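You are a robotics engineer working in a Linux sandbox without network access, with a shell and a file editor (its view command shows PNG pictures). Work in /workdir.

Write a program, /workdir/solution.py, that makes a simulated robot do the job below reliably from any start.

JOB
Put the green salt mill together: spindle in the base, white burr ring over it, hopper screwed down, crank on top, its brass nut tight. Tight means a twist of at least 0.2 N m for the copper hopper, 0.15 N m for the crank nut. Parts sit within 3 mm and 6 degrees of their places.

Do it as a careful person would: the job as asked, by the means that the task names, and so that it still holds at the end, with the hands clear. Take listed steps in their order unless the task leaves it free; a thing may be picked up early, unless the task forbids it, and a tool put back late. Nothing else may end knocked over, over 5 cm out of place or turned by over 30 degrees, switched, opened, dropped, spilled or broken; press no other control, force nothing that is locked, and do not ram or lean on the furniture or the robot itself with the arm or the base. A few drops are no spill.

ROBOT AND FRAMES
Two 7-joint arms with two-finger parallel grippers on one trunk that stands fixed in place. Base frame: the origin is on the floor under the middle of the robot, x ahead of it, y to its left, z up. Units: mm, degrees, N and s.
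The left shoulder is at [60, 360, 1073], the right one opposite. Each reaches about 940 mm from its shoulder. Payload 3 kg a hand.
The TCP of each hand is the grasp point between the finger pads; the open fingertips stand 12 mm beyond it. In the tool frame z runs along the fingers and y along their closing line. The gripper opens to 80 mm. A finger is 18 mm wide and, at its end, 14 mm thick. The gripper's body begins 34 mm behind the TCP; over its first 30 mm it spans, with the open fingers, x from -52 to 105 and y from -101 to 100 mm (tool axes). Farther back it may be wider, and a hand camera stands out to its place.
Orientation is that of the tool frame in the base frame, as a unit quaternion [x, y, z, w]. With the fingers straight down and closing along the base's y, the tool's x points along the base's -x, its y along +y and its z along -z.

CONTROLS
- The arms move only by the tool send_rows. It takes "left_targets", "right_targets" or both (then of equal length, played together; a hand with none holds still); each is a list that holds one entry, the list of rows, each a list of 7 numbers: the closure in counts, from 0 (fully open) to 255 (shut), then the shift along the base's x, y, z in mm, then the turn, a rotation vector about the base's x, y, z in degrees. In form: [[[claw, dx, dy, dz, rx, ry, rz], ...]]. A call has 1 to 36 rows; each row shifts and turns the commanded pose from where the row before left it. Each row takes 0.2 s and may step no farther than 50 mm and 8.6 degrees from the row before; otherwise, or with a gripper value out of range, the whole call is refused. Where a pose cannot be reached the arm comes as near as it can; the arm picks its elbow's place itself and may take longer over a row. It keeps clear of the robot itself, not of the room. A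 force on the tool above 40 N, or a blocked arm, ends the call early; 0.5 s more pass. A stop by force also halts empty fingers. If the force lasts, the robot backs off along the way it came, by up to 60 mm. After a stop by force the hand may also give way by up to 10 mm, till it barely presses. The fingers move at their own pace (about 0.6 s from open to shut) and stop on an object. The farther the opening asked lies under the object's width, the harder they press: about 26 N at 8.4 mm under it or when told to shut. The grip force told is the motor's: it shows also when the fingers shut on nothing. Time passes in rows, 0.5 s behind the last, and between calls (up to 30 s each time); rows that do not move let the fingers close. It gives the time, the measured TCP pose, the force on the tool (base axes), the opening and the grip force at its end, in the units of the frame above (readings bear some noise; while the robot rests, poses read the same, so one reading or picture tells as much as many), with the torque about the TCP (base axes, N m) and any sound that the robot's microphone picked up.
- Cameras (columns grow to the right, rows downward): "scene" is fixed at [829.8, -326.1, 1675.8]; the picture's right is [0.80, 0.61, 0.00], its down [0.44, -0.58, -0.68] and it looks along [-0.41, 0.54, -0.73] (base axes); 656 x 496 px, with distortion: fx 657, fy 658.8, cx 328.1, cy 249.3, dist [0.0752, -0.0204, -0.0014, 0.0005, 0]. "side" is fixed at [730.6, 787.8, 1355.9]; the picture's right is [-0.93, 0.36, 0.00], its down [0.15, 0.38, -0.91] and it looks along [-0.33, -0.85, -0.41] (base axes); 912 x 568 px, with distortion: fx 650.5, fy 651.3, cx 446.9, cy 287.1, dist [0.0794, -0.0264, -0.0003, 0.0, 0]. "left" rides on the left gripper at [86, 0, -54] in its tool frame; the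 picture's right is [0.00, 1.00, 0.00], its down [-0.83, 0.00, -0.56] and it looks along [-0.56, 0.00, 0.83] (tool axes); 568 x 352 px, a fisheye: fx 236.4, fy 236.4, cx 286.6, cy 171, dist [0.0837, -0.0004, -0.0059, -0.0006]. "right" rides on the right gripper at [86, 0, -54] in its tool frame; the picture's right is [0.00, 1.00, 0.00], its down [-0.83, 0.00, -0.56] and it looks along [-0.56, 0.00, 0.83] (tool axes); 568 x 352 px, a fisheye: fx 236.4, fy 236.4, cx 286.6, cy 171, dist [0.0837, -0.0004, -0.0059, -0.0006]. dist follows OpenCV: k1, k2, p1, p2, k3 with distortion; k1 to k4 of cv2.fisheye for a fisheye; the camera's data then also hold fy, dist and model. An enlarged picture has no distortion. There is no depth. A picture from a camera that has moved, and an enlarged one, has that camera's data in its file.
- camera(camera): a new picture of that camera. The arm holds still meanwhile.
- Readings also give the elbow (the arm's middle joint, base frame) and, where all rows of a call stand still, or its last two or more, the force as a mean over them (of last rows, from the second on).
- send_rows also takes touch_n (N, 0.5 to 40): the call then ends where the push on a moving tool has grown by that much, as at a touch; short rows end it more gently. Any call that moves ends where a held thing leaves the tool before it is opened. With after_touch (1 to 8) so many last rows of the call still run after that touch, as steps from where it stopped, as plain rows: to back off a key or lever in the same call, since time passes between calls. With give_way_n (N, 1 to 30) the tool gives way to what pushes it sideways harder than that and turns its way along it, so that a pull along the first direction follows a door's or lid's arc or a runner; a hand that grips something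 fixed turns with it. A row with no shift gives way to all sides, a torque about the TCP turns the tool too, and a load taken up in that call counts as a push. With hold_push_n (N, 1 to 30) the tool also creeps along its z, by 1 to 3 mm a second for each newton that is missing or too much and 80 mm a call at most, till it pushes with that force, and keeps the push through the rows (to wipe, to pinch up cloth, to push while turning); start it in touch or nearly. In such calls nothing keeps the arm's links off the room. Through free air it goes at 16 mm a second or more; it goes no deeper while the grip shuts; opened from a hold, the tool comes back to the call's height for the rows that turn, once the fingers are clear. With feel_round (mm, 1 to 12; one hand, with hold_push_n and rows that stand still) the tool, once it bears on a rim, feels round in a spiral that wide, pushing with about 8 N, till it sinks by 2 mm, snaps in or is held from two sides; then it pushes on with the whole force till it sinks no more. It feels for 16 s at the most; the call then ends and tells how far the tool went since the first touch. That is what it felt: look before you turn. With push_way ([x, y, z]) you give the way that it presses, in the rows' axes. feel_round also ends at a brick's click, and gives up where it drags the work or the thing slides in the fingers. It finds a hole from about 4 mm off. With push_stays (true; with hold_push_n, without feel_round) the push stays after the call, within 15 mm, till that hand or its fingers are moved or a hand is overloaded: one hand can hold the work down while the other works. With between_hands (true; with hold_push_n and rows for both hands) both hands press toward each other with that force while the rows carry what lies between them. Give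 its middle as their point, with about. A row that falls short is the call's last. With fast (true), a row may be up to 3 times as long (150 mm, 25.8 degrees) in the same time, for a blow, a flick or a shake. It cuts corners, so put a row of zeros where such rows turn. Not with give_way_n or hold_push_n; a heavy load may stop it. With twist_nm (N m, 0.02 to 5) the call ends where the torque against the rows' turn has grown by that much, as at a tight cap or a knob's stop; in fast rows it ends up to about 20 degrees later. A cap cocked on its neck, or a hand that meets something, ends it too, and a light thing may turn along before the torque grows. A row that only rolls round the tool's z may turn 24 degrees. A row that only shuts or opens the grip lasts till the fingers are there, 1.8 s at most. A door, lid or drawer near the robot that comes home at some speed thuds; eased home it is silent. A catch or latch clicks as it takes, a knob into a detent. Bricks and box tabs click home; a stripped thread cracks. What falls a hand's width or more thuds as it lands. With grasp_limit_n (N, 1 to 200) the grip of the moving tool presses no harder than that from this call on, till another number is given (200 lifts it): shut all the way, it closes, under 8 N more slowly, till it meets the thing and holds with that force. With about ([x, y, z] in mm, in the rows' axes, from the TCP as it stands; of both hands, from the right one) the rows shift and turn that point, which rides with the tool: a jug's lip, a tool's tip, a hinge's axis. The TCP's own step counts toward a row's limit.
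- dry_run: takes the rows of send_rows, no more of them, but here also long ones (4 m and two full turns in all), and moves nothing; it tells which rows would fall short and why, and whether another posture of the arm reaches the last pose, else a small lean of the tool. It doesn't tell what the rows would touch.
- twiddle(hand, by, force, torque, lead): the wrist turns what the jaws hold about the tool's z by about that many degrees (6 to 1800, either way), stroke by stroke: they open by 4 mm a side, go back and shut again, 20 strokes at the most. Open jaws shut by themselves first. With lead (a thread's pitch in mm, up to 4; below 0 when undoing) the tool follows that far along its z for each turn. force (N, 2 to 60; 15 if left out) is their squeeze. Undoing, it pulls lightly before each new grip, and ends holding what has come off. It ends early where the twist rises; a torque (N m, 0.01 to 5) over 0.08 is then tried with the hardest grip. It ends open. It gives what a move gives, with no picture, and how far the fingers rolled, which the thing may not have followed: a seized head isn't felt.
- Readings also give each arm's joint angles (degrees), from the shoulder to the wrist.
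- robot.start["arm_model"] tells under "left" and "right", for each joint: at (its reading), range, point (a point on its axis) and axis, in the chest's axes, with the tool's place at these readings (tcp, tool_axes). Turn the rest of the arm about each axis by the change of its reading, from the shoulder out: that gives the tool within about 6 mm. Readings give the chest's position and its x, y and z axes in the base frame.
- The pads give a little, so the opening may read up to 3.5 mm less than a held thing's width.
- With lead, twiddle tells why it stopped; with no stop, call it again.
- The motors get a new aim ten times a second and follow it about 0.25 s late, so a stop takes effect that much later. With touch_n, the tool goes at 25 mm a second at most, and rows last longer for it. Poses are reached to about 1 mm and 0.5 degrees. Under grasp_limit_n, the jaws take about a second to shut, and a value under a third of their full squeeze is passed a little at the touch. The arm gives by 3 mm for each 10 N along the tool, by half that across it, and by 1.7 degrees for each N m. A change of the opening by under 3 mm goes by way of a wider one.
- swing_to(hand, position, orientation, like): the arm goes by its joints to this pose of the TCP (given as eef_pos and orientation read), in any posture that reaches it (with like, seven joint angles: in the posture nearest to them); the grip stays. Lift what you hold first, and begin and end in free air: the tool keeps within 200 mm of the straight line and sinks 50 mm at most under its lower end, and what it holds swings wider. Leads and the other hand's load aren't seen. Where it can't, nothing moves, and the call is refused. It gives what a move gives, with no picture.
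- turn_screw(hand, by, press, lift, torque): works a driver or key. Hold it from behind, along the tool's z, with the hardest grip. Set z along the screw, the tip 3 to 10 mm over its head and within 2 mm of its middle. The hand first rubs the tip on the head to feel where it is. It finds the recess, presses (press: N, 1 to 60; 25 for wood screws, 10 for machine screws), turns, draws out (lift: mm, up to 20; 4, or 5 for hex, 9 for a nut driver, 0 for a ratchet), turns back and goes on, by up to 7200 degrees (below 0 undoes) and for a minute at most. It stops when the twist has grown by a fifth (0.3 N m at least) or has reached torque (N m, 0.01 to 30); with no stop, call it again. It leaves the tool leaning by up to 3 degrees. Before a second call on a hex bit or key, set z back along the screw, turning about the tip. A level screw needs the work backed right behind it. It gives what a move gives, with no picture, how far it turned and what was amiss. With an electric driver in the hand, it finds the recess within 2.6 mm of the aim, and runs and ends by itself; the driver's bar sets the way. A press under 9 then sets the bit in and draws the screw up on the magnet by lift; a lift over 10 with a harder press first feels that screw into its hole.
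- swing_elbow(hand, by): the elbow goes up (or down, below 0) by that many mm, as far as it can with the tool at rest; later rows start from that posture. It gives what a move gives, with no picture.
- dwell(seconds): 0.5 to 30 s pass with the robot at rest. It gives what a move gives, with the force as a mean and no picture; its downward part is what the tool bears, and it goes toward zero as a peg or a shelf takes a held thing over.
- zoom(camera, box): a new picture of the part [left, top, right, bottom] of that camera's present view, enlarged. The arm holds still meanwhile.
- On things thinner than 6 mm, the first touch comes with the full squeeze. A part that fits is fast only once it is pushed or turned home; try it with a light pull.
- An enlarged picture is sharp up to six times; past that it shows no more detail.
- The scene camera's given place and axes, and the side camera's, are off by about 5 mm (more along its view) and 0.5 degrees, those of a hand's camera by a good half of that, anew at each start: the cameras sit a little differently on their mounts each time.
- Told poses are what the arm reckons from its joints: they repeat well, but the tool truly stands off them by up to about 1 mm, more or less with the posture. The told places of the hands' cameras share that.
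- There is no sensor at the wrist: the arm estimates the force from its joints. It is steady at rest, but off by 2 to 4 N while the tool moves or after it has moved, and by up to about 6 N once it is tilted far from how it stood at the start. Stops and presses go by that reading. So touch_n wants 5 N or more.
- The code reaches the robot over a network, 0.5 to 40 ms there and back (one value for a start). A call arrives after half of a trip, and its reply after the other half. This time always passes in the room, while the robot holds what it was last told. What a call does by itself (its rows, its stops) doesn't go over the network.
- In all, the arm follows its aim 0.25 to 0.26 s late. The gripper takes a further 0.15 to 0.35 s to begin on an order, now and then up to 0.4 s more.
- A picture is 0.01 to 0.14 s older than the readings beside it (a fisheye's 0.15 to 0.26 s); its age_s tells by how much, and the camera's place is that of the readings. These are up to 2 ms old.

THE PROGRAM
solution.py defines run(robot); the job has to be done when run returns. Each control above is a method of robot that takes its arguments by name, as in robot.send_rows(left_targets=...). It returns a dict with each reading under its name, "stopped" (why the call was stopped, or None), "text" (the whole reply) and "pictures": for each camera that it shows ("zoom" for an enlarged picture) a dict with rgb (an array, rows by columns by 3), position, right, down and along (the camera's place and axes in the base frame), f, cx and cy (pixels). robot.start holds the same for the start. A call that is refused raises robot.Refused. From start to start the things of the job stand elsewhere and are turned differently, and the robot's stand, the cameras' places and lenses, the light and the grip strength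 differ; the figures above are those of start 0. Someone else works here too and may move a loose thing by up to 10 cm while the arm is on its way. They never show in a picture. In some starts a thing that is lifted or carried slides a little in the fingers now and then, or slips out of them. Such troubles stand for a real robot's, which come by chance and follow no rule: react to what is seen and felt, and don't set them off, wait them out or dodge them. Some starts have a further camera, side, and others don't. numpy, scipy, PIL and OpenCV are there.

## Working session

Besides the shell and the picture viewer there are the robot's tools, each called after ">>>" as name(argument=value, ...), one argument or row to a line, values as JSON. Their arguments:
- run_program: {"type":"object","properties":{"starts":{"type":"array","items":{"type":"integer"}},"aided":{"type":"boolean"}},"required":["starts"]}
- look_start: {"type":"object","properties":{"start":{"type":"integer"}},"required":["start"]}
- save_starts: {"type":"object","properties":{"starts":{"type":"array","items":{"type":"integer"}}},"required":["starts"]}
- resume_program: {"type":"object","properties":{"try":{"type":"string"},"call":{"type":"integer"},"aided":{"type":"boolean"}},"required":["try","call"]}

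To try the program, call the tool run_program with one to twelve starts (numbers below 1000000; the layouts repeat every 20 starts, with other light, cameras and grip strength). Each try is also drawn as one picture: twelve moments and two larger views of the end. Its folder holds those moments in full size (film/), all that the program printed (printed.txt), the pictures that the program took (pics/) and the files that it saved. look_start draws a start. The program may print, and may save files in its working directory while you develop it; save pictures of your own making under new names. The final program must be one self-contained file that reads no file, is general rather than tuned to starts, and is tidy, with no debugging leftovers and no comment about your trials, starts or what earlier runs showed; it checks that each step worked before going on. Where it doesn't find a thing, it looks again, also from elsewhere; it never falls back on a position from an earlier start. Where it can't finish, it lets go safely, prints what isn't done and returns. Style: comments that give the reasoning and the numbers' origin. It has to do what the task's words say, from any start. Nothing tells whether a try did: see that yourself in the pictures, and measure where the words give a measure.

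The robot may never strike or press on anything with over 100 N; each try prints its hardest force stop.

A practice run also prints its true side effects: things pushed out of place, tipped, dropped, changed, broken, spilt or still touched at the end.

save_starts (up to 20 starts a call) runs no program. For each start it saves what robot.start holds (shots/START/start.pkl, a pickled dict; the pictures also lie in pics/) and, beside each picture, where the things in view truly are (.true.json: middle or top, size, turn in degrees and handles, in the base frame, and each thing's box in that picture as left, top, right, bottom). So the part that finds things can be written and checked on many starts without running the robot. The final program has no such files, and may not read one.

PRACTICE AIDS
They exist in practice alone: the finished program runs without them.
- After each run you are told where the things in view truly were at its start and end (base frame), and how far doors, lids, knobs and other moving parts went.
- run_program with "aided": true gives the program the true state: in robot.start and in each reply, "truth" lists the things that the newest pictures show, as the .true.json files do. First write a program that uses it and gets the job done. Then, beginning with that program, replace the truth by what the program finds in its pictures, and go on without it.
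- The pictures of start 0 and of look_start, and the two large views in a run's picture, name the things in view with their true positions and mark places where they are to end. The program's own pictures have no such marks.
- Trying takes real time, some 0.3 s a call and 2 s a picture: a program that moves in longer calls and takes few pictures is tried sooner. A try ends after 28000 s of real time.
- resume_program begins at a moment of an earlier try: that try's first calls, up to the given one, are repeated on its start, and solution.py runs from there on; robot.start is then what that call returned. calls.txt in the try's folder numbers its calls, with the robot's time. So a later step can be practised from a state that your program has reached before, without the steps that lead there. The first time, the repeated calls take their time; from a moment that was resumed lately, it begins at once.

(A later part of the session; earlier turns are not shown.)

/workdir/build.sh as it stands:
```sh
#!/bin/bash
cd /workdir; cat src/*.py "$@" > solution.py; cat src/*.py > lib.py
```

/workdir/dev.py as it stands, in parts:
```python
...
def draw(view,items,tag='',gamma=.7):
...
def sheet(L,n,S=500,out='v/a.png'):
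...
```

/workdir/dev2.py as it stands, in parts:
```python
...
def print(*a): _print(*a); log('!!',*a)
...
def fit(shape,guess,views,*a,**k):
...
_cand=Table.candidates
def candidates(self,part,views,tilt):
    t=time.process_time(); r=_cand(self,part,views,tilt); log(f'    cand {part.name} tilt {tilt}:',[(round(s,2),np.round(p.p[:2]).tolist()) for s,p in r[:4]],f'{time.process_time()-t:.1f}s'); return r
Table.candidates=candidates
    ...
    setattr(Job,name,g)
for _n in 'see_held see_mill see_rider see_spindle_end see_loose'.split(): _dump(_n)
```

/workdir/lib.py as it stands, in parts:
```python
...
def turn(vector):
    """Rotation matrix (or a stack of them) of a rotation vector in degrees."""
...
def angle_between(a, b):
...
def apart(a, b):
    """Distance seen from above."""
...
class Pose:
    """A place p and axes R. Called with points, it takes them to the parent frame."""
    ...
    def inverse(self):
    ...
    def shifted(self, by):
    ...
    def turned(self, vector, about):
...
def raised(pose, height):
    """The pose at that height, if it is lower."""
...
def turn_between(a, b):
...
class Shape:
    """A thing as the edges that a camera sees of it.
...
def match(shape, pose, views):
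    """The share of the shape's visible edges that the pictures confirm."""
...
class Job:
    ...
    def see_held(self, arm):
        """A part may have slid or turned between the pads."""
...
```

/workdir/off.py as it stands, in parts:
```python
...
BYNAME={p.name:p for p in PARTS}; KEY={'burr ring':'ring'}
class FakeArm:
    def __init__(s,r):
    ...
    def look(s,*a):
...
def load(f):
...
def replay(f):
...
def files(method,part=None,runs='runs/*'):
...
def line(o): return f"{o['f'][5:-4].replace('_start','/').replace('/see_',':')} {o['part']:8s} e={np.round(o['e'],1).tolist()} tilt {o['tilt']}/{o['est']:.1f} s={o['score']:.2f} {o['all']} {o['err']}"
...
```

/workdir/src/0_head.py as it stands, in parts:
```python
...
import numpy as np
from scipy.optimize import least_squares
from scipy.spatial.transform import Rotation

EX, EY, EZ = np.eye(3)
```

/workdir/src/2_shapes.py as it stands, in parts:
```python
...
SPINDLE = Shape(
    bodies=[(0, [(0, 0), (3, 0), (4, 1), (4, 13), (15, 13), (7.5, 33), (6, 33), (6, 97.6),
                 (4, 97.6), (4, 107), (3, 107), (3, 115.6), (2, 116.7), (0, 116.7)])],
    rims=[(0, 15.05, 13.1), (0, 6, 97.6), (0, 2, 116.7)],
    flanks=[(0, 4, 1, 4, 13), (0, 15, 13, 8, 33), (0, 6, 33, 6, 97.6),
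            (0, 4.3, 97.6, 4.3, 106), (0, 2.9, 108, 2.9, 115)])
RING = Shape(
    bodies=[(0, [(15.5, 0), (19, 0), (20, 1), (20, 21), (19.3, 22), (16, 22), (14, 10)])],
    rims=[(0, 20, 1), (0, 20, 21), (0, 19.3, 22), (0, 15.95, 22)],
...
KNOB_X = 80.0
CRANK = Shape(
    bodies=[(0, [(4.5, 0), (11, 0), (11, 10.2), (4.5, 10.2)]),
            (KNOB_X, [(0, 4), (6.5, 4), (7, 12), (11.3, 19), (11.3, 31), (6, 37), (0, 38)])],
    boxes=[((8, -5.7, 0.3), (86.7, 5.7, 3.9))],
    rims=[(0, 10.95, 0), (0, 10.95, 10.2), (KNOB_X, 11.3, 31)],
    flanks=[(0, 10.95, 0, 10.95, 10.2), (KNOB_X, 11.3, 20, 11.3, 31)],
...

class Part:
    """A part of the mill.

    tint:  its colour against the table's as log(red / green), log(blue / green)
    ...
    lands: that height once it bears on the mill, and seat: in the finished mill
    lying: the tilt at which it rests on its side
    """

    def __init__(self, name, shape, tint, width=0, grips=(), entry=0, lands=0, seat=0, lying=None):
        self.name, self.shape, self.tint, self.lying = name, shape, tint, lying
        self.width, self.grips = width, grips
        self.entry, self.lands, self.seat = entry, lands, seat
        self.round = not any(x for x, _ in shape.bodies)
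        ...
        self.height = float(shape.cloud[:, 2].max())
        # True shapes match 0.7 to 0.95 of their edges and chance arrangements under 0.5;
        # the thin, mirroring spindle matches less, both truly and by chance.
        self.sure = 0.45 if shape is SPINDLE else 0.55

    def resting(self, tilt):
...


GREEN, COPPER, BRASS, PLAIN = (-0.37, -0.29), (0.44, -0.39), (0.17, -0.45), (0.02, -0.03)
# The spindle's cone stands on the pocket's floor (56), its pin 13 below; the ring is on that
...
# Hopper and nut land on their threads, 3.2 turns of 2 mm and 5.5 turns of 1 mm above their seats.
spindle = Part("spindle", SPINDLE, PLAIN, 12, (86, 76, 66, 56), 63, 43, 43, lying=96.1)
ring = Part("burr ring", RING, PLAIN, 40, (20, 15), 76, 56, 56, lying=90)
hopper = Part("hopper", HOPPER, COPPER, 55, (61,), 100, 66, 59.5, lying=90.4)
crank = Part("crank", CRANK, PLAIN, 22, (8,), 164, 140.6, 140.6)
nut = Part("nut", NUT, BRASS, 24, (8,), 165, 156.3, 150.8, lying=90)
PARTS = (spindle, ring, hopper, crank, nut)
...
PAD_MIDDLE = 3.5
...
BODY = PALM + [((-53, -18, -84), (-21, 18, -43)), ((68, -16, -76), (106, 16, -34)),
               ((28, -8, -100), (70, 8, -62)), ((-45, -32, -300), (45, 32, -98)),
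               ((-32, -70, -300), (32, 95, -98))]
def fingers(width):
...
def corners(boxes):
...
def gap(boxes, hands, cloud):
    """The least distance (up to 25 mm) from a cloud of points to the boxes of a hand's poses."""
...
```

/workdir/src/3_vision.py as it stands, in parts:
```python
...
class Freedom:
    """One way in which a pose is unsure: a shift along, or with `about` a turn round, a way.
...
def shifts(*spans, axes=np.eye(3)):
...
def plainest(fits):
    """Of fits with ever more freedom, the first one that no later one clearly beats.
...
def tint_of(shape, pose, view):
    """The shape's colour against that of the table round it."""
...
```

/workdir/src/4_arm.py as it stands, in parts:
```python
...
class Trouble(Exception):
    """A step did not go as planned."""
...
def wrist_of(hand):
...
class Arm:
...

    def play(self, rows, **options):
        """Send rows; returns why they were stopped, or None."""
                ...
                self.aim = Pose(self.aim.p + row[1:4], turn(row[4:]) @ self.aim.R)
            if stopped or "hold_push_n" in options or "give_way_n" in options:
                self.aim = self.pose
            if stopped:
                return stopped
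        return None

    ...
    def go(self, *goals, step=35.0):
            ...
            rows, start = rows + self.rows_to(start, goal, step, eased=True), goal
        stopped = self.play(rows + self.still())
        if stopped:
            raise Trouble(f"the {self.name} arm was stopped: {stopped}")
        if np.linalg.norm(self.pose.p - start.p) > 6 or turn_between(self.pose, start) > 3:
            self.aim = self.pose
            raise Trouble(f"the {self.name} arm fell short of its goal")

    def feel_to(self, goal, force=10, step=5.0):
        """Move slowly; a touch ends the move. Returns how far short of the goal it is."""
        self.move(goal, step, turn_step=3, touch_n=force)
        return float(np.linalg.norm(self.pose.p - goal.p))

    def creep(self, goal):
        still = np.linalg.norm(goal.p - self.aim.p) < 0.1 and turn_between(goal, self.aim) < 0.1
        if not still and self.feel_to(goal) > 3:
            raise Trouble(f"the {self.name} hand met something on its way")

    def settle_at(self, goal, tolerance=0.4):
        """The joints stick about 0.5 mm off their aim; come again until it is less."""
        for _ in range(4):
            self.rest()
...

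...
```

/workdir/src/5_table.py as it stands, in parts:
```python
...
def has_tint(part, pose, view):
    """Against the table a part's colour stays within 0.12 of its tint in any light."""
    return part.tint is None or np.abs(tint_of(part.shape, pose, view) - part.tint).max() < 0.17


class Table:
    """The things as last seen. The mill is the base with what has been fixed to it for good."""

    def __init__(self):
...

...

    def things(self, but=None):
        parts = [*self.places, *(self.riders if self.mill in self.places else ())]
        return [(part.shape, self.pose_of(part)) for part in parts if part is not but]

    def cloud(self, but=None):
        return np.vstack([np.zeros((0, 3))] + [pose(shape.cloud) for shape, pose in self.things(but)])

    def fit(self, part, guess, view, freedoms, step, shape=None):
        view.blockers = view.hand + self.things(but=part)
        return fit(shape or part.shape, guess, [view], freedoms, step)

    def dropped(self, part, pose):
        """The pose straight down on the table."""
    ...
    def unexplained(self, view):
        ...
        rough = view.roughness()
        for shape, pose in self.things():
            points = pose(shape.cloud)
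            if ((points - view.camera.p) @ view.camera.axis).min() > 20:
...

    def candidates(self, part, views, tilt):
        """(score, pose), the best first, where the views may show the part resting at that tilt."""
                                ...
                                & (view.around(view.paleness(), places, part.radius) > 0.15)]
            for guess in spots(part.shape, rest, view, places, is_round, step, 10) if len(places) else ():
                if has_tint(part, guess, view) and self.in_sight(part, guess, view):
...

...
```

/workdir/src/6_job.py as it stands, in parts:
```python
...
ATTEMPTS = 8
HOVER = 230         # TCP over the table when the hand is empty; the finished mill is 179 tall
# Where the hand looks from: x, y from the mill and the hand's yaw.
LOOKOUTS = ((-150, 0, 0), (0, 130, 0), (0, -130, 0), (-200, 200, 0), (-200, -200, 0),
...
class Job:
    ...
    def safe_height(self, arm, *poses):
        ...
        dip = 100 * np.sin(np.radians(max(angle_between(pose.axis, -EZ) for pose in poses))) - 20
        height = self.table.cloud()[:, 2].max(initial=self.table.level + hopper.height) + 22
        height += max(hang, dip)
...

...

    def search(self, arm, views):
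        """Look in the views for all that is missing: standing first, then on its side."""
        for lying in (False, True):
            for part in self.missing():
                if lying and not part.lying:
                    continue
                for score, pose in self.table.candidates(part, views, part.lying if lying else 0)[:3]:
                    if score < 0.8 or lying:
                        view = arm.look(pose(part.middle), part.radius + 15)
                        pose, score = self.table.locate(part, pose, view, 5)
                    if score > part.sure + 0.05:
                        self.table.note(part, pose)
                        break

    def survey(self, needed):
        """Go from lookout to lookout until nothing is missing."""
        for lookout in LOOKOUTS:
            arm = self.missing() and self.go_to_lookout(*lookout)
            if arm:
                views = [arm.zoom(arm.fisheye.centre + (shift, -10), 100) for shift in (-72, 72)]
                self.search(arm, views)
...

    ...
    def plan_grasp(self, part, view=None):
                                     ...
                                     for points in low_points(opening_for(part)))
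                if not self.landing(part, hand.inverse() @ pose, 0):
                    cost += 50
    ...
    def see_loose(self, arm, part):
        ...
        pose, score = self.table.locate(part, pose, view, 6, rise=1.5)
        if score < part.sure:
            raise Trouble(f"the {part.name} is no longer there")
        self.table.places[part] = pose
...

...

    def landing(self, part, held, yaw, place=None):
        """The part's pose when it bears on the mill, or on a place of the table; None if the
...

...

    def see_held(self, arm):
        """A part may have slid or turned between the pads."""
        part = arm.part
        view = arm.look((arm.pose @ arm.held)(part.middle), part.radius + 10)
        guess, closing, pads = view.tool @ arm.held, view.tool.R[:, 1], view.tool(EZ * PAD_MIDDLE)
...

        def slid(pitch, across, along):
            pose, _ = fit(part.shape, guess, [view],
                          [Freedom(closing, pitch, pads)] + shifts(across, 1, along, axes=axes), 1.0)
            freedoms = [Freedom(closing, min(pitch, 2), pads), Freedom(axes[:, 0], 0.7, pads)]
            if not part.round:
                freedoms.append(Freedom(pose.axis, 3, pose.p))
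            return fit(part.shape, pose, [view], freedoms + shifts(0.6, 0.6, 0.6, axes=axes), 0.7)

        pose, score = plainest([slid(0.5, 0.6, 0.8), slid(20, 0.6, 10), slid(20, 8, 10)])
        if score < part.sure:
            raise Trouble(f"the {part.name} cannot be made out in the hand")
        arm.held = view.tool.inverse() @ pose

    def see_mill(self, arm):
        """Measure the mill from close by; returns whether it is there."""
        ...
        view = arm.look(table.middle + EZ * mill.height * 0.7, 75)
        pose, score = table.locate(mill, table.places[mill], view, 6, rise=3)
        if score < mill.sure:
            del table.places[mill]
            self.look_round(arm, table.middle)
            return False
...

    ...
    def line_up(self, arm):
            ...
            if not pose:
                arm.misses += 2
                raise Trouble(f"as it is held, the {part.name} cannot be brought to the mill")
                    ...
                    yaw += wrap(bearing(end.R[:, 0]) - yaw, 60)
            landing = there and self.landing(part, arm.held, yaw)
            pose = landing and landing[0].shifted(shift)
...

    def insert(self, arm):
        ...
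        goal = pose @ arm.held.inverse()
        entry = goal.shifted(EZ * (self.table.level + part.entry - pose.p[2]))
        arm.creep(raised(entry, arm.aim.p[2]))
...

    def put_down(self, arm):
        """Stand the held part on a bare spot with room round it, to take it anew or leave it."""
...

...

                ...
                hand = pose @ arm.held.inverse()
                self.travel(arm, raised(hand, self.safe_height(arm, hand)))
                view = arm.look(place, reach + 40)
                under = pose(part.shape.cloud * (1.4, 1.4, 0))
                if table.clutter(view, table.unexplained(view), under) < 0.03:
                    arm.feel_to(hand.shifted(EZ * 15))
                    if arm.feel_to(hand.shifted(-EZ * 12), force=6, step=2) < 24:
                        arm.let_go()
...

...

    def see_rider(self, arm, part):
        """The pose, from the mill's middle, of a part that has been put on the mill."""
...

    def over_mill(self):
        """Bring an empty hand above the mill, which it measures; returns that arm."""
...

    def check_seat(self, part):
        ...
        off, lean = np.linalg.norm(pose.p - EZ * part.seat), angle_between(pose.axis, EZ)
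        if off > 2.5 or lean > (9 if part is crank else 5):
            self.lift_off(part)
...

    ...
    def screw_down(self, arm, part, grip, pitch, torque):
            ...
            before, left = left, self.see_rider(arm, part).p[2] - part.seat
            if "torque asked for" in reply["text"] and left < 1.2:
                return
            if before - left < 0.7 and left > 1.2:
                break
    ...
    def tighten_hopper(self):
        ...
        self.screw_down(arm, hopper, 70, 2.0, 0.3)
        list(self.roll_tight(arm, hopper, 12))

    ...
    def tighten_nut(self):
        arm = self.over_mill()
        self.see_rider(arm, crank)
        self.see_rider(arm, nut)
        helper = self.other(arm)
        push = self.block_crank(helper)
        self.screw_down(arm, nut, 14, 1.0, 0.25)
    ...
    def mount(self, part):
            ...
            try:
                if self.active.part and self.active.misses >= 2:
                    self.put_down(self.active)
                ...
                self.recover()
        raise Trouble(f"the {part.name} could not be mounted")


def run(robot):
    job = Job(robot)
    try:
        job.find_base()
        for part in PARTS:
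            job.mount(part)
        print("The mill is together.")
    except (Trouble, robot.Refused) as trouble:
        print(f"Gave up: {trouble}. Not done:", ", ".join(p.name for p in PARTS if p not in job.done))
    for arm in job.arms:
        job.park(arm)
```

```bash
cd /workdir && python3 - <<'EOF'
def edit(p,*pairs):
    s=open(p).read()
    for a,b in pairs:
        if isinstance(a,tuple):
            i=s.index(a[0]); j=s.index(a[1],i); s=s[:i]+b+s[j:]
        else:
            assert s.count(a)==1,(p,a,s.count(a)); s=s.replace(a,b)
    open(p,'w').write(s)
open('ed.py','w').write('''def edit(p,*pairs):
    s=open(p).read()
    for a,b in pairs:
        if isinstance(a,tuple):
            i=s.index(a[0]); j=s.index(a[1],i) if a[1] else len(s); s=s[:i]+b+s[j:]
        else:
            assert s.count(a)==1,(p,a,s.count(a)); s=s.replace(a,b)
    open(p,'w').write(s)
''')
edit('src/0_head.py',("from scipy.optimize import least_squares\n",""))
edit('src/2_shapes.py',
("(0.17, -0.45)","(0.18, -0.52)"),
('''

class Part:''','''HUB = Shape(CRANK.bodies[:1], CRANK.rims[:2], CRANK.flanks[:1])


class Part:'''),
('''        # True shapes match 0.7 to 0.95 of their edges and chance arrangements under 0.5;
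        # the thin, mirroring spindle matches less, both truly and by chance.
        self.sure = 0.45 if shape is SPINDLE else 0.55
''','''        # True shapes match 0.7 to 0.95 of their edges and chance arrangements under 0.5;
        # the mirroring spindle and the mill with its faint rims match less, truly and by chance.
        self.sure = 0.45 if name in ("spindle", "mill") else 0.55
'''),
("(15.5, 0), (19, 0), (20, 1), (20, 21), (19.3, 22), (16, 22), (14, 10)","(15.5, 0), (19, 0), (20, 1), (20, 21), (19.3, 22), (16, 22), (12, 12)"))
edit('src/5_table.py',
(('''    """Against the table a part's''','\n\nclass Table'),'''    """Against the table, colours vary little with the light; strong ones vary most."""
    return part.tint is None or (np.linalg.norm(tint_of(part.shape, pose, view) - part.tint)
                                 < 0.17 + 0.25 * np.linalg.norm(part.tint))
'''),
(('    def things(self','    def fit(self'),'''    def things(self, but=None):
        parts = [*self.places, *(self.riders if self.mill in self.places else ())]
        return [(part.shape, self.pose_of(part)) for part in parts if part is not but]

    def cloud(self, but=None):
        return np.vstack([np.zeros((0, 3))] + [pose(shape.cloud) for shape, pose in self.things(but)])

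    def mill_cloud(self, radius, but=None):
        cloud = self.cloud(but)
        return cloud[np.hypot(*(cloud - self.middle)[:, :2].T) < radius]

'''),
("for shape, pose in self.things():\n            points","for shape, pose in self.things() + view.hand[1:]:\n            points"),
("    def candidates(self, part, views, tilt):","    def candidates(self, part, views, tilt, keep=10):"),
("is_round, step, 10) if len","is_round, step, keep) if len"),
)
edit('src/4_arm.py',
(('            if stopped or "hold_push_n"','            if stopped:\n'),'''            # Over many rows the commanded pose drifts from this reckoning of it.
            if stopped or not self.is_at(self.aim, 1.5):
                self.aim = self.pose
'''),
('''    def play(self''','''    def is_at(self, goal, mm):
        return np.linalg.norm(self.pose.p - goal.p) < mm and turn_between(self.pose, goal) < 0.6 * mm

    def play(self'''),
(('        stopped = self.play(rows + self.still())','    def settle_at'),'''        stopped = self.play(rows + self.still())
        if not stopped and not self.is_at(start, 2):
            stopped = self.play(self.rows_to(self.aim, start, 10) + self.still())
        if stopped:
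            raise Trouble(f"the {self.name} arm was stopped: {stopped}")
        if not self.is_at(start, 6):
            raise Trouble(f"the {self.name} arm fell short of its goal")

    def feel_to(self, goal, force=10, step=5.0):
        """Move slowly; a touch ends the move. Returns how far short of the goal it is."""
        self.move(goal, step, turn_step=3, touch_n=force)
        return float(np.linalg.norm(self.pose.p - goal.p))

    def creep(self, goal):
        if np.linalg.norm(goal.p - self.aim.p) > 0.1 or turn_between(goal, self.aim) > 0.1:
            stopped = self.move(goal, 5, turn_step=3, touch_n=10)
            if not self.is_at(goal, 3 if stopped else 6):
                raise Trouble(f"the {self.name} hand did not get through: {stopped or 'out of reach'}")

'''))
edit('src/6_job.py',
("initial=self.table.level + hopper.height) + 22","initial=self.table.level + hopper.height) + CLEARANCE"),
("HOVER = 230 ","CLEARANCE = 30      # under a carried part, which may slide by half of that in the fingers\nHOVER = 230 "),
(('    def search(self','    def survey'),'''    def search(self, arm, views):
        """Look in the views for all that is missing: standing first, then on its side."""
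        table = self.table
        for lying in (False, True):
            for part in self.missing():
                if lying and not part.lying:
                    continue
                for score, pose in table.candidates(part, views, part.lying if lying else 0)[:3]:
                    if score < 0.8 or lying:
                        view = arm.look(pose(part.middle), part.radius + 45)
                        readings = [table.locate(part, pose, view, 5)[::-1]]
                        if lying:
                            # From afar, a short standing part can pass for a lying one.
                            readings += table.candidates(part, [view], 0, keep=3)
                        score, pose = max(readings, key=lambda reading: reading[0])
                    if score > part.sure + 0.05:
                        table.note(part, pose)
                        break

'''),
("                if not self.landing(part, hand.inverse() @ pose, 0):","                if not self.landing(part, hand.inverse() @ pose, 0, table.mill_cloud(56, but=part)):"),
(('    def landing(self','    def see_held'),'''    def landing(self, part, held, yaw, others, place=None):
        """The part's pose when it bears on the mill, or on a place of the table, and the room
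        between the hand and the other things then; None if there is none."""
        table = self.table
        pose = Pose(table.middle + EZ * part.lands if place is None else place, turn(EZ * yaw))
        tips = (pose @ held.inverse())(corners(fingers(part.width)))[:, 2].min() - table.level
        if place is None and part is ring:
            # The fingers stop at the pocket's rim; by then the ring must be well inside it.
            pose = pose.shifted(EZ * max(0, 69.5 - tips))
            if pose.p[2] > table.level + 66.5:
                return None
        hand = pose @ held.inverse()
        room = min(gap(BODY, [hand.shifted(EZ * up) for up in range(0, 100, 20)], others),
                   hand(corners(BODY))[:, 2].min() - table.level - (0 if place is not None else 20))
        return (pose, room) if room > 1.5 and tips > -1 else None

    def plan_placing(self, arm, part, held, place=None):
        """How the part is best turned when it is put down, given its pose in the hand."""
        plans, others = [], self.table.cloud(but=part)
        for yaw in range(0, 360, 15):
            hand = Pose(self.table.middle if place is None else place, turn(EZ * yaw)) @ held.inverse()
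            roll = abs(arm.yaw_of(hand) - arm.easy_yaw(hand.p))
            landing = roll < (120 if part is crank else 155) and self.landing(part, held, yaw, others, place)
            if landing:
                pose, room = landing
                cost = 30 / room + (roll / 70) ** 2 + max(0, self.stretch(arm, wrist_of(hand)) - 620) / 50
                if part is crank and nut in self.table.places:
                    # The knob must not stand over the hand's way to the nut.
                    cost += max(0, 220 - apart(pose(EX * KNOB_X), self.table.places[nut].p)) / 10
                plans.append((cost, pose))
        for _, pose in sorted(plans, key=lambda plan: plan[0])[:10]:
            if arm.can_reach(self.lookout_for(held, pose), pose @ held.inverse()):
                return pose
        return None

    def lookout_for(self, held, pose):
        """The hand's pose with the part clear above the mill and the camera able to see both."""
        hand = raised(pose, self.table.mill_cloud(95)[:, 2].max() + CLEARANCE) @ held.inverse()
        return hand.shifted(-45 * hand.axis * (1, 1, 0))

'''),
(('        def slid(pitch','        if score < part.sure:\n            raise Trouble(f"the {part.name} cannot be made'),'''        def slid(pitch, across, along):
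            # Its weight can only draw it downward.
            pose, _ = fit(part.shape, guess.shifted(-0.6 * (along - 1) * guess.axis), [view],
                          [Freedom(closing, pitch, pads)] + shifts(across, 1, along, axes=axes), 1.0)
            freedoms = [Freedom(closing, min(pitch, 2), pads), Freedom(axes[:, 0], 0.7, pads)]
            if not part.round:
                freedoms.append(Freedom(pose.axis, 3, pose.p))
            return fit(part.shape, pose, [view], freedoms + shifts(0.6, 0.6, 0.6, axes=axes), 0.7)

        reach = min(0.6 * part.height, 18)
        pose, score = plainest([slid(0.5, 0.6, 1), slid(20, 0.6, reach)])
        if score < part.sure + 0.05:
            pose, score = plainest([(pose, score), slid(30, 8, reach)])
'''),
("        view = arm.look((arm.pose @ arm.held)(part.middle), part.radius + 10)","        view = arm.look((arm.pose @ arm.held)(part.middle), part.radius + 12)"),
('''        pose, score = table.locate(mill, table.places[mill], view, 6, rise=3)
''','''        pose, score = table.locate(mill, table.places[mill], view, 6, rise=3)
        if score < mill.sure + 0.15:
            pose, score = plainest([(pose, score), table.locate(mill, pose, view, 30, rise=1)])
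'''),
("self.landing(part, arm.held, yaw)","self.landing(part, arm.held, yaw, table.cloud())"),
(('        entry = goal.shifted(EZ','    def put_down'),'''        entry = EZ * (self.table.level + part.entry - pose.p[2])
        arm.creep(raised(goal.shifted(entry), arm.aim.p[2]))
        arm.creep(goal.shifted(entry))
        closing = goal.R[:, 1]
        for ahead, aside in PROBES:
            probe = goal.shifted(part.play * (ahead * np.cross(closing, EZ) + aside * closing))
            arm.creep(probe.shifted(entry))
            arm.settle_at(probe.shifted(entry))
            arm.feel_to(probe.shifted(-EZ * (0 if part is ring else 4)), force=6, step=1.5)
            arm.rest()
            high = arm.pose.p[2] - goal.p[2]
            if not arm.grips(part):
                raise Trouble(f"the {part.name} left the fingers")
            if high < 2.2:
                arm.let_go()
                self.table.riders[part] = Pose(EZ * part.lands, pose.R)
                return
            entry = EZ * (high + 3)
            arm.creep(probe.shifted(entry))
        raise Trouble(f"the {part.name} caught {high:.0f} mm above its place")

'''),
("# Where the hand looks from","# Where a part is tried, in its play: ahead, which is along the camera's view, and aside.\nPROBES = ((0, 0), (1, 0), (-1, 0), (0, 1), (0, -1), (2, 0), (-2, 0))\n# Where the hand looks from"),
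("                self.travel(arm, raised(hand, self.safe_height(arm, hand)))\n","                self.travel(arm, raised(hand, self.safe_height(arm, hand)).shifted(-80 * hand.axis * (1, 1, 0)))\n"),
("                    arm.feel_to(hand.shifted(EZ * 15))\n","                    arm.creep(raised(hand, arm.aim.p[2]))\n                    arm.feel_to(hand.shifted(EZ * 15))\n"),
(('    def see_rider(self','    def over_mill'),'''    def see_crank(self, arm):
        """How the crank is turned on the mill; until the nut is tight it sags by up to 6 degrees."""
        table = self.table
        hub = table.pose_of(crank).p
        view = arm.look(hub + EZ * 15, 105)
        pose, _ = table.fit(crank, Pose(hub, turn(EY * 4)), view, [Freedom(EZ, 180, hub)], 2)
        freedoms = [Freedom(pose.R[:, 1], 6, hub), Freedom(EZ, 4, hub)] + shifts(0.6, 0.6, 1)
        pose, score = table.fit(crank, pose, view, freedoms, 1)
        table.riders[crank] = Pose(hub - table.middle, pose.R)
        return score > crank.sure

    def see_rider(self, arm, part):
        """The pose, from the mill's middle, of a part put on it: on the axis, or failing that askew."""
        table, shape, guess = self.table, part.shape, Pose(self.table.middle + EZ * (part.seat + 5))
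        if part is crank:
            self.see_crank(arm)
            shape, guess.R = HUB, table.riders[crank].R
        middle = shape.cloud.mean(0)
        radius = np.linalg.norm(shape.cloud - middle, axis=1).max()
        view = arm.look(guess(middle), radius + 12)
        pose, score = table.fit(part, guess, view, shifts(1.5, 1.5, 8), 0.8, shape)
        if score < part.sure + 0.05:
            freedoms = [Freedom(way, 24, guess(middle)) for way in (EX, EY)] + shifts(4, 4, 12)
            askew = table.fit(part, guess.shifted(EZ * 5), view, freedoms, max(radius / 11, 1.5), shape)
            pose, score = plainest([(pose, score), askew])
        if score < part.sure:
            del table.riders[part]
            raise Trouble(f"the {part.name} is not on the mill")
        table.riders[part] = Pose(-table.middle) @ pose
        return table.riders[part]

'''),
('''        if off > 2.5 or lean > (9 if part is crank else 5):''','''        if off > 3 or lean > (10 if part is crank else 6):'''),
("and left < 1.2:","and left < 1.6:"),("and left > 1.2:","and left > 1.6:"),
("roll_tight(arm, hopper, 12)","roll_tight(arm, hopper, 8)"),
("        self.see_rider(arm, crank)\n        self.see_rider(arm, nut)","        self.see_rider(arm, nut)\n        if not self.see_crank(arm):\n            raise Trouble(\"the crank cannot be made out\")"),
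(('def run(robot)',None),'') if False else ("    for arm in job.arms:\n        job.park(arm)\n","    job.withdraw()\n"),
('''        raise Trouble(f"the {part.name} could not be mounted")
''','''        raise Trouble(f"the {part.name} could not be mounted")

    def withdraw(self):
        """Put down what is still held and take the hands clear."""
        for arm in self.arms if self.table.middle is not None else ():
            try:
                if arm.part:
                    self.put_down(arm)
                self.park(arm)
            except (Trouble, self.robot.Refused) as trouble:
                print(f"While withdrawing: {trouble}")
'''),
("self.active.misses >= 2","self.active.misses >= 3"),("arm.misses += 2","arm.misses += 3"),
)
edit('src/2_shapes.py',
("    lying: the tilt","    play:  how far off the axis it may be and still find its way in\n    lying: the tilt"),
("    def __init__(self, name, shape, tint, width=0, grips=(), entry=0, lands=0, seat=0, lying=None):","    def __init__(self, name, shape, tint, width=0, grips=(), entry=0, lands=0, seat=0, play=0,\n                 lying=None):"),
("self.entry, self.lands, self.seat = entry, lands, seat","self.entry, self.lands, self.seat, self.play = entry, lands, seat, play"),
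("63, 43, 43, lying","63, 43, 43, 2.2, lying"),("76, 56, 56, lying","76, 56, 56, 1.0, lying"),("100, 66, 59.5, lying","100, 66, 59.5, 1.0, lying"),
("164, 140.6, 140.6)","164, 140.6, 140.6, 0.9)"),("165, 156.3, 150.8, lying","165, 156.3, 150.8, 1.0, lying"))
s=open('dev2.py').read()
s=s.replace("def candidates(self,part,views,tilt):","def candidates(self,part,views,tilt,**k):").replace("_cand(self,part,views,tilt)","_cand(self,part,views,tilt,**k)")
s=s.replace("see_spindle_end see_loose'","see_spindle_end see_loose see_crank'")
open('dev2.py','w').write(s)
EOF
./build.sh dev2.py; python3 off.py see_held; for p in spindle ring hopper nut; do python3 off.py see_rider $p; done
```

```text
033/0:002 spindle  e=[0.0, 0.1, -0.6] tilt 0/0.2 s=0.65 [0.6, 0.65, 0.6, 0.61] 
033/0:007 burr ring e=[-0.9, -0.0, 0.0] tilt 0/0.4 s=0.84 [0.84, 0.84, 0.84, 0.84] 
033/0:012 hopper   e=[0.3, 0.1, -0.1] tilt 0/0.3 s=0.90 [0.9, 0.9, 0.9, 0.9] 
033/0:021 crank    e=[0.6, 0.2, -2.0] tilt 4/1.4 s=0.67 [0.65, 0.67, 0.71, 0.71] 
033/0:024 crank    e=[0.0, -0.1, -0.4] tilt 3/1.4 s=0.69 [0.69, 0.69, 0.7, 0.69] 
033/0:032 nut      e=[-0.0, 0.1, 0.4] tilt 0/0.3 s=0.79 [0.79, 0.79, 0.79, 0.8] 
033/1:002 spindle  e=[1.8, 0.2, -0.1] tilt 1/2.4 s=0.63 [0.19, 0.3, 0.68, 0.63] 
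033/1:004 spindle  e=[-2.6, -0.1, -4.2] tilt 2/0.1 s=0.72 [0.7, 0.72, 0.7, 0.7] 
033/1:006 spindle  e=[-3.4, 0.5, -5.2] tilt 3/0.3 s=0.73 [0.73, 0.73, 0.73, 0.74] 
033/3:002 spindle  e=[0.8, 0.4, 0.3] tilt 0/0.7 s=0.63 [0.61, 0.63, 0.61, 0.63] 
033/3:007 burr ring e=[-0.4, 0.0, 0.3] tilt 0/0.3 s=0.89 [0.89, 0.89, 0.89, 0.89] 
033/3:009 burr ring e=[0.0, -0.3, 0.5] tilt 0/0.2 s=0.88 [0.88, 0.88, 0.88, 0.88] 
033/3:014 hopper   e=[0.7, -0.1, 0.4] tilt 0/0.2 s=0.87 [0.87, 0.87, 0.87, 0.87] 
033/3:023 crank    e=[0.6, -0.3, 1.3] tilt 1/0.3 s=0.84 [0.8, 0.84, 0.8, 0.85] 
033/3:035 nut      e=[-0.1, -0.2, 0.5] tilt 0/0.3 s=0.77 [0.77, 0.77, 0.74, 0.76] 
033/4:002 spindle  e=[0.1, -0.2, 0.2] tilt 0/0.3 s=0.60 [0.59, 0.6, 0.6, 0.6] 
033/4:007 burr ring e=[-0.6, -0.3, 0.3] tilt 0/0.3 s=0.81 [0.81, 0.81, 0.81, 0.82] 
033/4:009 burr ring e=[-0.9, -0.4, -0.8] tilt 1/0.3 s=0.80 [0.81, 0.8, 0.78, 0.78] 
033/4:011 burr ring e=[-0.4, -0.0, -0.7] tilt 1/0.2 s=0.79 [0.79, 0.79, 0.82, 0.81] 
033/4:013 burr ring e=[-0.4, -0.2, -0.5] tilt 4/3.6 s=0.80 [0.42, 0.44, 0.78, 0.8] 
033/4:015 burr ring e=[-0.6, -0.4, -0.6] tilt 2/0.1 s=0.78 [0.77, 0.78, 0.8, 0.81] 
033/4:017 burr ring e=[-0.9, -0.4, -0.4] tilt 2/0.2 s=0.80 [0.8, 0.8, 0.8, 0.8] 
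033/4:020 burr ring e=[-0.0, 0.2, -0.4] tilt 0/0.1 s=0.81 [0.81, 0.81, 0.81, 0.81] 
033/0:005 spindle  e=[0.5, 0.1, 0.1] tilt 0/0.0 s=0.66 [0.66] 
033/3:005 spindle  e=[0.6, -0.3, 0.7] tilt 0/0.0 s=0.66 [0.66] 
033/4:005 spindle  e=[0.8, -0.1, 0.7] tilt 0/0.0 s=0.69 [0.69] 
033/0:010 burr ring e=[-0.3, -0.1, -0.1] tilt 0/0.0 s=0.89 [0.89] 
033/3:012 burr ring e=[0.9, -0.1, -0.3] tilt 0/0.0 s=0.87 [0.87] 
033/0:015 hopper   e=[-0.5, -0.3, 0.0] tilt 0/0.0 s=0.85 [0.85] 
033/0:016 hopper   e=[0.5, -0.2, -0.2] tilt 0/0.0 s=0.85 [0.85] 
033/0:017 hopper   e=[-0.3, 0.2, 0.4] tilt 0/0.0 s=0.85 [0.85] 
033/0:019 hopper   e=[-0.3, 0.1, 0.9] tilt 0/0.0 s=0.89 [0.89] 
033/3:017 hopper   e=[0.9, -0.1, 0.2] tilt 0/0.0 s=0.87 [0.87] 
033/3:018 hopper   e=[-0.1, 0.4, 0.4] tilt 0/0.0 s=0.89 [0.89] 
033/3:019 hopper   e=[0.3, -0.1, 0.8] tilt 0/0.0 s=0.82 [0.82] 
033/3:021 hopper   e=[0.6, 0.3, 0.7] tilt 0/0.0 s=0.84 [0.84] 
033/0:037 nut      e=[0.1, -0.3, 0.4] tilt 1/0.0 s=0.89 [0.89] 
033/0:038 nut      e=[0.1, -0.0, 0.0] tilt 0/0.0 s=0.79 [0.79] 
033/0:039 nut      e=[0.3, -0.1, -0.2] tilt 0/0.0 s=0.75 [0.75] 
033/0:040 nut      e=[0.1, 0.0, 0.4] tilt 1/0.0 s=0.77 [0.77] 
033/0:042 nut      e=[-0.6, -0.3, 0.2] tilt 0/0.0 s=0.89 [0.89] 
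033/3:040 nut      e=[0.2, 0.4, 0.7] tilt 0/0.0 s=0.89 [0.89] 
033/3:041 nut      e=[-0.0, 0.4, 0.7] tilt 1/0.0 s=0.83 [0.83] 
033/3:042 nut      e=[0.3, 0.1, 0.0] tilt 1/0.0 s=0.83 [0.83] 
033/3:043 nut      e=[0.2, 0.6, 1.0] tilt 1/0.0 s=0.81 [0.81] 
033/3:045 nut      e=[0.0, 0.3, 0.6] tilt 0/0.0 s=0.87 [0.87] 
```

```bash
cd /workdir && cat > t9.py <<'EOF'
from off import *
L=[]
for f in ('runs/033_start1/see_002.pkl','runs/033_start1/see_004.pkl','runs/033_start3/see_002.pkl'):
    o=replay(f); v=o['view']; v.blockers=v.hand[:1]; L.append(draw(v,[(SPINDLE,o['pose'])],f[-14:]))
for z in L: z['rgb']=z['rgb'][60:,140:430]
sheet(L,3,900)
im=cv2.imread('v/a.png'); cv2.imwrite('v/a.png',np.hstack([im[:,k*900:k*900+520] for k in range(3)]))
EOF
python3 t9.py
```

```text
(no output)
```

View /workdir/v/a.png

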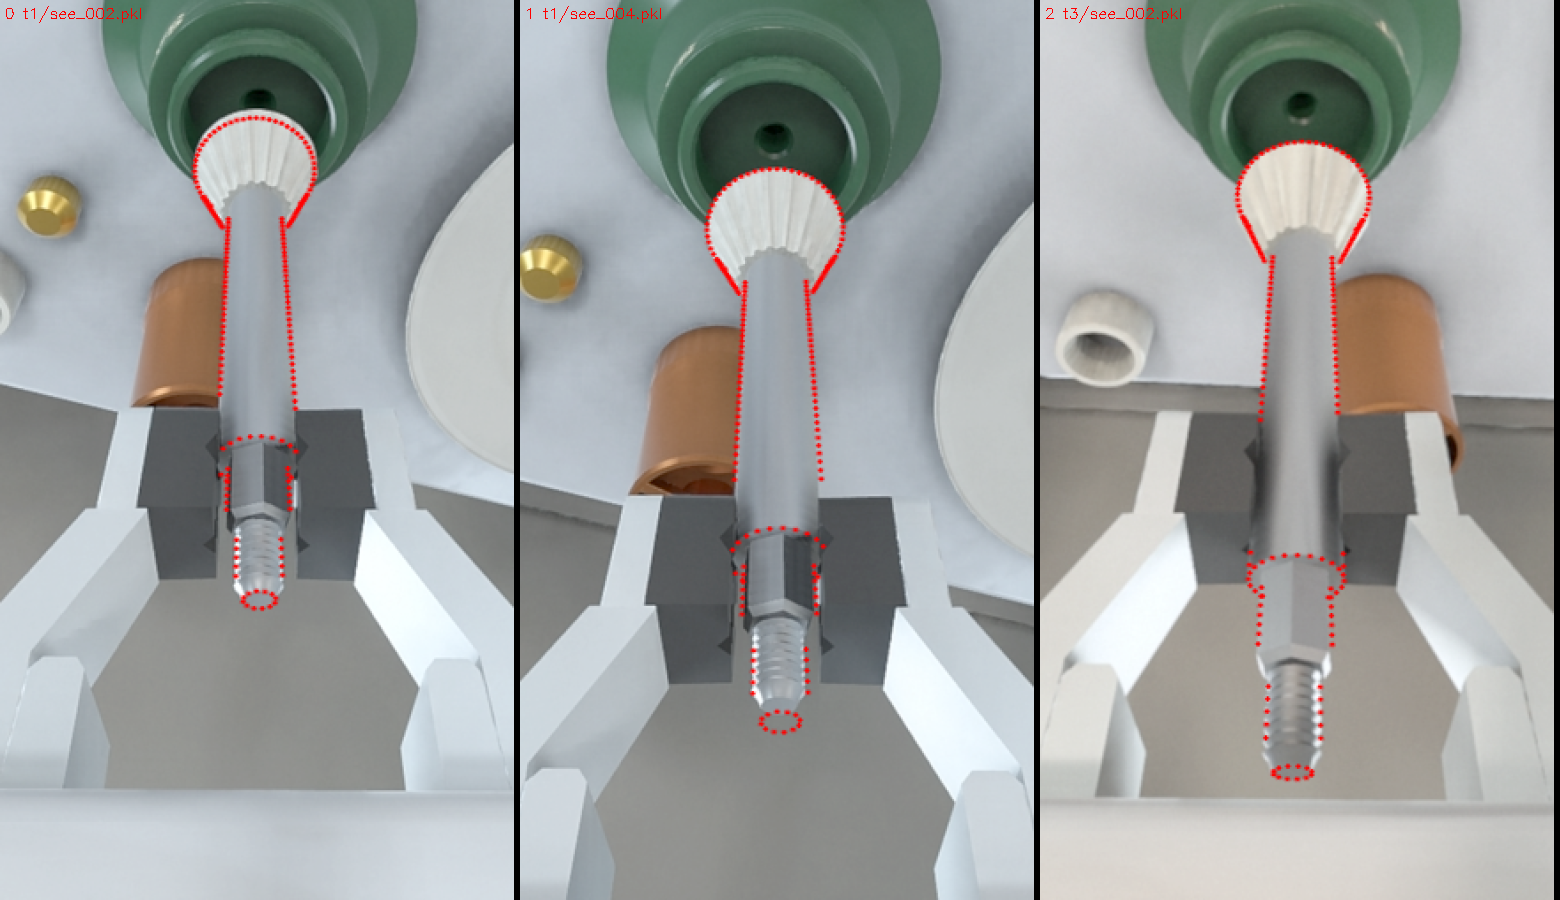

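```bash
cd /workdir && cat > t9.py <<'EOF'
from off import *
import lib
recs=[]
for f in files('see_held','spindle')+files('see_loose','spindle')+files('see_rider','spindle'):
    if 'start1/see_00' in f and 'see_001' not in f: continue
    o=replay(f); v=o['view']; v.blockers=v.hand[:1]; recs.append((v,o['pose']))
def sc(sh): return np.round([match(sh,p,[v]) for v,p in recs],2)
for r0,r1 in ((15,8),(15,8.5),(15,9),(15,9.5),(15,10),(15,10.5)):
    print(r0,r1,sc(Shape(flanks=[(0,r0,13,r1,33),(0,r0,13,r1,33)])))
for r in (5.7,5.8,5.9,6,6.1): print('shaft',r,sc(Shape(SPINDLE.bodies,flanks=[(0,r,33,r,97.6)])))
for r in (14.7,14.9,15.05,15.2): print('rim',r,sc(Shape(SPINDLE.bodies,rims=[(0,r,13.1)])))
for r in (5.8,6,6.2,6.5): print('top',r,sc(Shape(SPINDLE.bodies,rims=[(0,r,33),(0,r,33),(0,r,33)])))
for r,z in ((6,97.6),(6,97.2),(6,98),(2,116.7),(1.8,116.7),(3,107.7),(4.3,106.7)): print('end',r,z,sc(Shape(SPINDLE.bodies,rims=[(0,r,z)]*4)))
for a in ((4.3,97.6,4.3,106),(2.9,108,2.9,115),(2.7,108,2.7,114),(2.9,114.5,2,116.7)): print('fl',a,sc(Shape(SPINDLE.bodies,flanks=[(0,*a)]*3)))
EOF
python3 t9.py
```

```text
15 8 [0.54 0.29 0.3  0.4  0.21 0.56 0.35 0.29 0.5  0.52]
15 8.5 [0.52 0.38 0.49 0.51 0.37 0.5  0.46 0.77 0.65 0.77]
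15 9 [0.53 0.5  0.54 0.5  0.44 0.57 0.52 0.87 0.83 0.78]
15 9.5 [0.54 0.51 0.5  0.46 0.44 0.49 0.62 0.8  0.85 0.83]
15 10 [0.54 0.51 0.47 0.37 0.45 0.43 0.59 0.73 0.87 0.82]
15 10.5 [0.49 0.5  0.43 0.45 0.51 0.35 0.46 0.66 0.83 0.76]
shaft 5.7 [0. 0. 0. 0. 0. 0. 0. 0. 0. 0.]
shaft 5.8 [0.7  0.74 0.7  0.62 0.57 0.86 0.73 0.78 0.78 0.71]
shaft 5.9 [0.72 0.79 0.73 0.69 0.61 0.86 0.76 0.81 0.74 0.74]
shaft 6 [0.68 0.8  0.72 0.74 0.62 0.85 0.76 0.81 0.74 0.75]
shaft 6.1 [0.65 0.84 0.68 0.73 0.6  0.83 0.74 0.79 0.76 0.73]
rim 14.7 [0.65 0.89 0.81 0.6  0.51 0.56 0.64 0.53 0.54 0.43]
rim 14.9 [0.72 0.86 0.84 0.72 0.56 0.61 0.7  0.59 0.62 0.52]
rim 15.05 [0.75 0.85 0.81 0.74 0.57 0.62 0.72 0.56 0.6  0.57]
rim 15.2 [0.76 0.83 0.8  0.75 0.57 0.62 0.7  0.62 0.6  0.63]
top 5.8 [0.6  0.41 0.44 0.46 0.56 0.54 0.44 0.92 0.96 0.92]
top 6 [0.47 0.47 0.42 0.45 0.49 0.45 0.36 0.96 0.95 0.92]
top 6.2 [0.35 0.6  0.48 0.41 0.42 0.35 0.32 0.94 0.9  0.88]
top 6.5 [0.47 0.72 0.48 0.44 0.45 0.45 0.37 0.81 0.84 0.78]
end 6 97.6 [0.68 0.48 0.57 0.58 0.76 0.74 0.77 0.58 0.64 0.69]
end 6 97.2 [0.29 0.24 0.38 0.55 0.75 0.71 0.8  0.66 0.56 0.69]
end 6 98 [0.43 0.34 0.56 0.51 0.65 0.67 0.64 0.53 0.65 0.64]
end 2 116.7 [0.59 0.43 0.38 0.56 0.59 0.3  0.69 0.57 0.49 0.85]
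end 1.8 116.7 [0.53 0.56 0.57 0.68 0.69 0.37 0.75 0.73 0.66 0.88]
end 3 107.7 [0.38 0.16 0.15 0.71 0.28 0.58 0.58 0.74 0.37 0.82]
end 4.3 106.7 [0.69 0.49 0.46 0.72 0.63 0.51 0.57 0.59 0.59 0.51]
fl (4.3, 97.6, 4.3, 106) [0.78 0.69 0.65 0.74 0.55 0.45 0.86 0.34 0.52 0.52]
fl (2.9, 108, 2.9, 115) [0.19 0.34 0.28 0.91 0.61 0.95 0.77 0.63 0.61 0.64]
fl (2.7, 108, 2.7, 114) [0. 0. 0. 0. 0. 0. 0. 0. 0. 0.]
fl (2.9, 114.5, 2, 116.7) [0.57 0.67 0.61 0.44 0.22 0.08 0.05 0.5  0.33 0.86]
```

```bash
cd /workdir && python3 - <<'EOF'
from ed import edit
edit('src/2_shapes.py',("rims=[(0, 15.05, 13.1), (0, 6, 97.6), (0, 2, 116.7)],","rims=[(0, 15.05, 13.1), (0, 6, 33), (0, 6, 97.6), (0, 4.3, 106.7), (0, 1.9, 116.7)],"),
("(0, 15, 13, 8, 33)","(0, 15, 13, 9.3, 33)"),("(15, 13), (7.5, 33)","(15, 13), (8, 33)"))
EOF
./build.sh dev2.py; cat > t10.py <<'EOF'
from off import *
rng=np.random.default_rng(0)
part={'ring':'burr ring'}.get(sys.argv[1],sys.argv[1]); N=int(sys.argv[2]); runs=sys.argv[3] if len(sys.argv)>3 else '*'
for f in files('see_held',part,'runs/'+runs):
    o=replay(f); good=o['pose']; out=[]
    P=BYNAME[part]; key=P.middle*EZ*(0 if P is spindle else 1)
    for k in range(N):
        r,j,a=load(f); tool=Pose(*r['tool']); s=rng.uniform(1,min(P.height*.6,18)); ang=rng.uniform(-1,1)*(4 if P in(spindle,hopper) else 10)
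        prior=good.turned(tool.R[:,1]*ang,tool(EZ*PAD_MIDDLE)); prior=prior.shifted(prior.axis*s); a.held=tool.inverse()@prior
        try: j.see_held(a); j.see_held(a); e=(tool@a.held).p-good.p; out.append(f"{np.hypot(*e[:2]):.1f}/{e[2]:.1f}/{angle_between((tool@a.held).axis,good.axis):.0f}")
        except Trouble: out.append('FAIL')
    print(line(o)[:75],*out)
EOF
time python3 t10.py spindle 5
```

```text
033/0:002 spindle  e=[-0.1, -0.1, -0.5] tilt 0/0.3 s=0.66 [0.65, 0.66, 0.65 0.0/0.1/0 0.0/-0.1/0 0.1/0.2/0 0.0/-0.1/0 0.0/-0.1/0
033/1:002 spindle  e=[0.2, 0.3, -0.2] tilt 1/1.2 s=0.69 [0.17, 0.24, 0.65,  0.0/-0.2/0 0.0/-0.2/0 0.0/-0.1/0 0.0/0.1/0 0.0/0.1/0
033/1:004 spindle  e=[-2.2, -0.1, -4.0] tilt 2/0.5 s=0.63 [0.62, 0.63, 0.64 0.8/-2.7/1 0.8/-2.7/1 0.8/-2.0/0 1.0/-2.7/0 0.8/-1.9/0
033/1:006 spindle  e=[-2.4, 0.5, -2.9] tilt 3/0.4 s=0.65 [0.63, 0.65, 0.63, 0.1/-1.1/2 0.4/0.4/1 0.1/-0.7/1 0.2/0.1/1 0.0/0.3/0
033/3:002 spindle  e=[0.8, 0.4, 0.3] tilt 0/0.7 s=0.66 [0.63, 0.66, 0.64, 0 0.1/0.3/0 0.0/0.1/0 0.1/0.2/0 0.1/0.2/0 0.1/0.1/0
033/4:002 spindle  e=[0.2, -0.2, 0.3] tilt 0/0.3 s=0.62 [0.6, 0.62, 0.6, 0. 0.0/0.0/0 0.0/-0.1/0 0.0/-0.1/0 0.0/-0.2/0 0.0/-0.0/0
real	0m25.992s
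user	0m25.300s
sys	0m1.130s
```

```bash
cd /workdir && (python3 t10.py ring 4 '033_start[03]'; python3 t10.py nut 5) > v/o1.txt & cd /workdir; python3 t10.py hopper 4; python3 t10.py crank 4; wait; cat v/o1.txt
```

```text
033/0:012 hopper   e=[0.3, 0.1, -0.1] tilt 0/0.3 s=0.90 [0.9, 0.9, 0.9, 0.9 0.0/0.0/0 0.0/-0.0/0 0.0/-0.0/0 0.0/0.0/0
033/3:014 hopper   e=[0.7, -0.1, 0.4] tilt 0/0.2 s=0.87 [0.87, 0.87, 0.87,  0.0/-0.0/0 0.0/-0.0/0 0.0/-0.0/0 0.0/-0.0/0
033/0:021 crank    e=[0.6, 0.2, -2.0] tilt 4/1.4 s=0.67 [0.65, 0.67, 0.71,  0.7/0.1/2 1.3/0.4/2 0.8/0.1/2 0.9/0.2/2
033/0:024 crank    e=[0.0, -0.1, -0.4] tilt 3/1.4 s=0.69 [0.69, 0.69, 0.7,  0.6/0.1/1 0.6/0.1/1 0.3/-0.0/1 0.3/-0.0/1
033/3:023 crank    e=[0.6, -0.3, 1.3] tilt 1/0.3 s=0.84 [0.8, 0.84, 0.8, 0. 0.1/0.0/1 0.2/0.1/0 0.4/0.2/1 0.5/0.3/0
033/0:007 burr ring e=[-0.9, -0.0, 0.0] tilt 0/0.4 s=0.84 [0.84, 0.84, 0.84 0.0/0.0/0 0.0/0.0/0 0.0/0.0/0 0.0/0.0/0
033/3:007 burr ring e=[-0.4, 0.0, 0.3] tilt 0/0.3 s=0.89 [0.89, 0.89, 0.89, 0.0/0.0/0 0.0/0.0/0 0.0/-0.0/0 0.0/0.0/0
033/3:009 burr ring e=[0.0, -0.3, 0.5] tilt 0/0.2 s=0.88 [0.88, 0.88, 0.88, 0.0/-0.0/0 0.0/-0.0/0 0.0/-0.0/0 0.0/-0.0/0
033/0:032 nut      e=[-0.0, 0.1, 0.4] tilt 0/0.3 s=0.79 [0.79, 0.79, 0.79,  0.5/0.2/0 0.3/0.1/0 0.2/0.1/0 0.3/0.1/0 0.1/0.0/0
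033/3:035 nut      e=[-0.1, -0.2, 0.5] tilt 0/0.3 s=0.77 [0.77, 0.77, 0.74, 0.2/0.1/0 0.2/-0.1/0 0.3/0.1/0 FAIL 0.1/0.1/0
```

```bash
cd /workdir && sed -i 's/plainest(\[slid(0.5, 0.6, 1), slid(20, 0.6, reach)\])/plainest([slid(8 if part is crank else 0.5, 0.6, 1), slid(20, 0.6, reach)])/' src/6_job.py && ./build.sh dev2.py && python3 off.py see_held crank
```

```text
033/0:021 crank    e=[0.4, 0.2, -0.4] tilt 4/3.9 s=0.71 [0.71, 0.71, 0.71, 0.71] 
033/0:024 crank    e=[0.2, -0.2, 0.6] tilt 3/2.7 s=0.70 [0.69, 0.7, 0.7, 0.69] 
033/3:023 crank    e=[0.7, -0.3, 1.6] tilt 1/0.8 s=0.84 [0.8, 0.84, 0.8, 0.85] 
```

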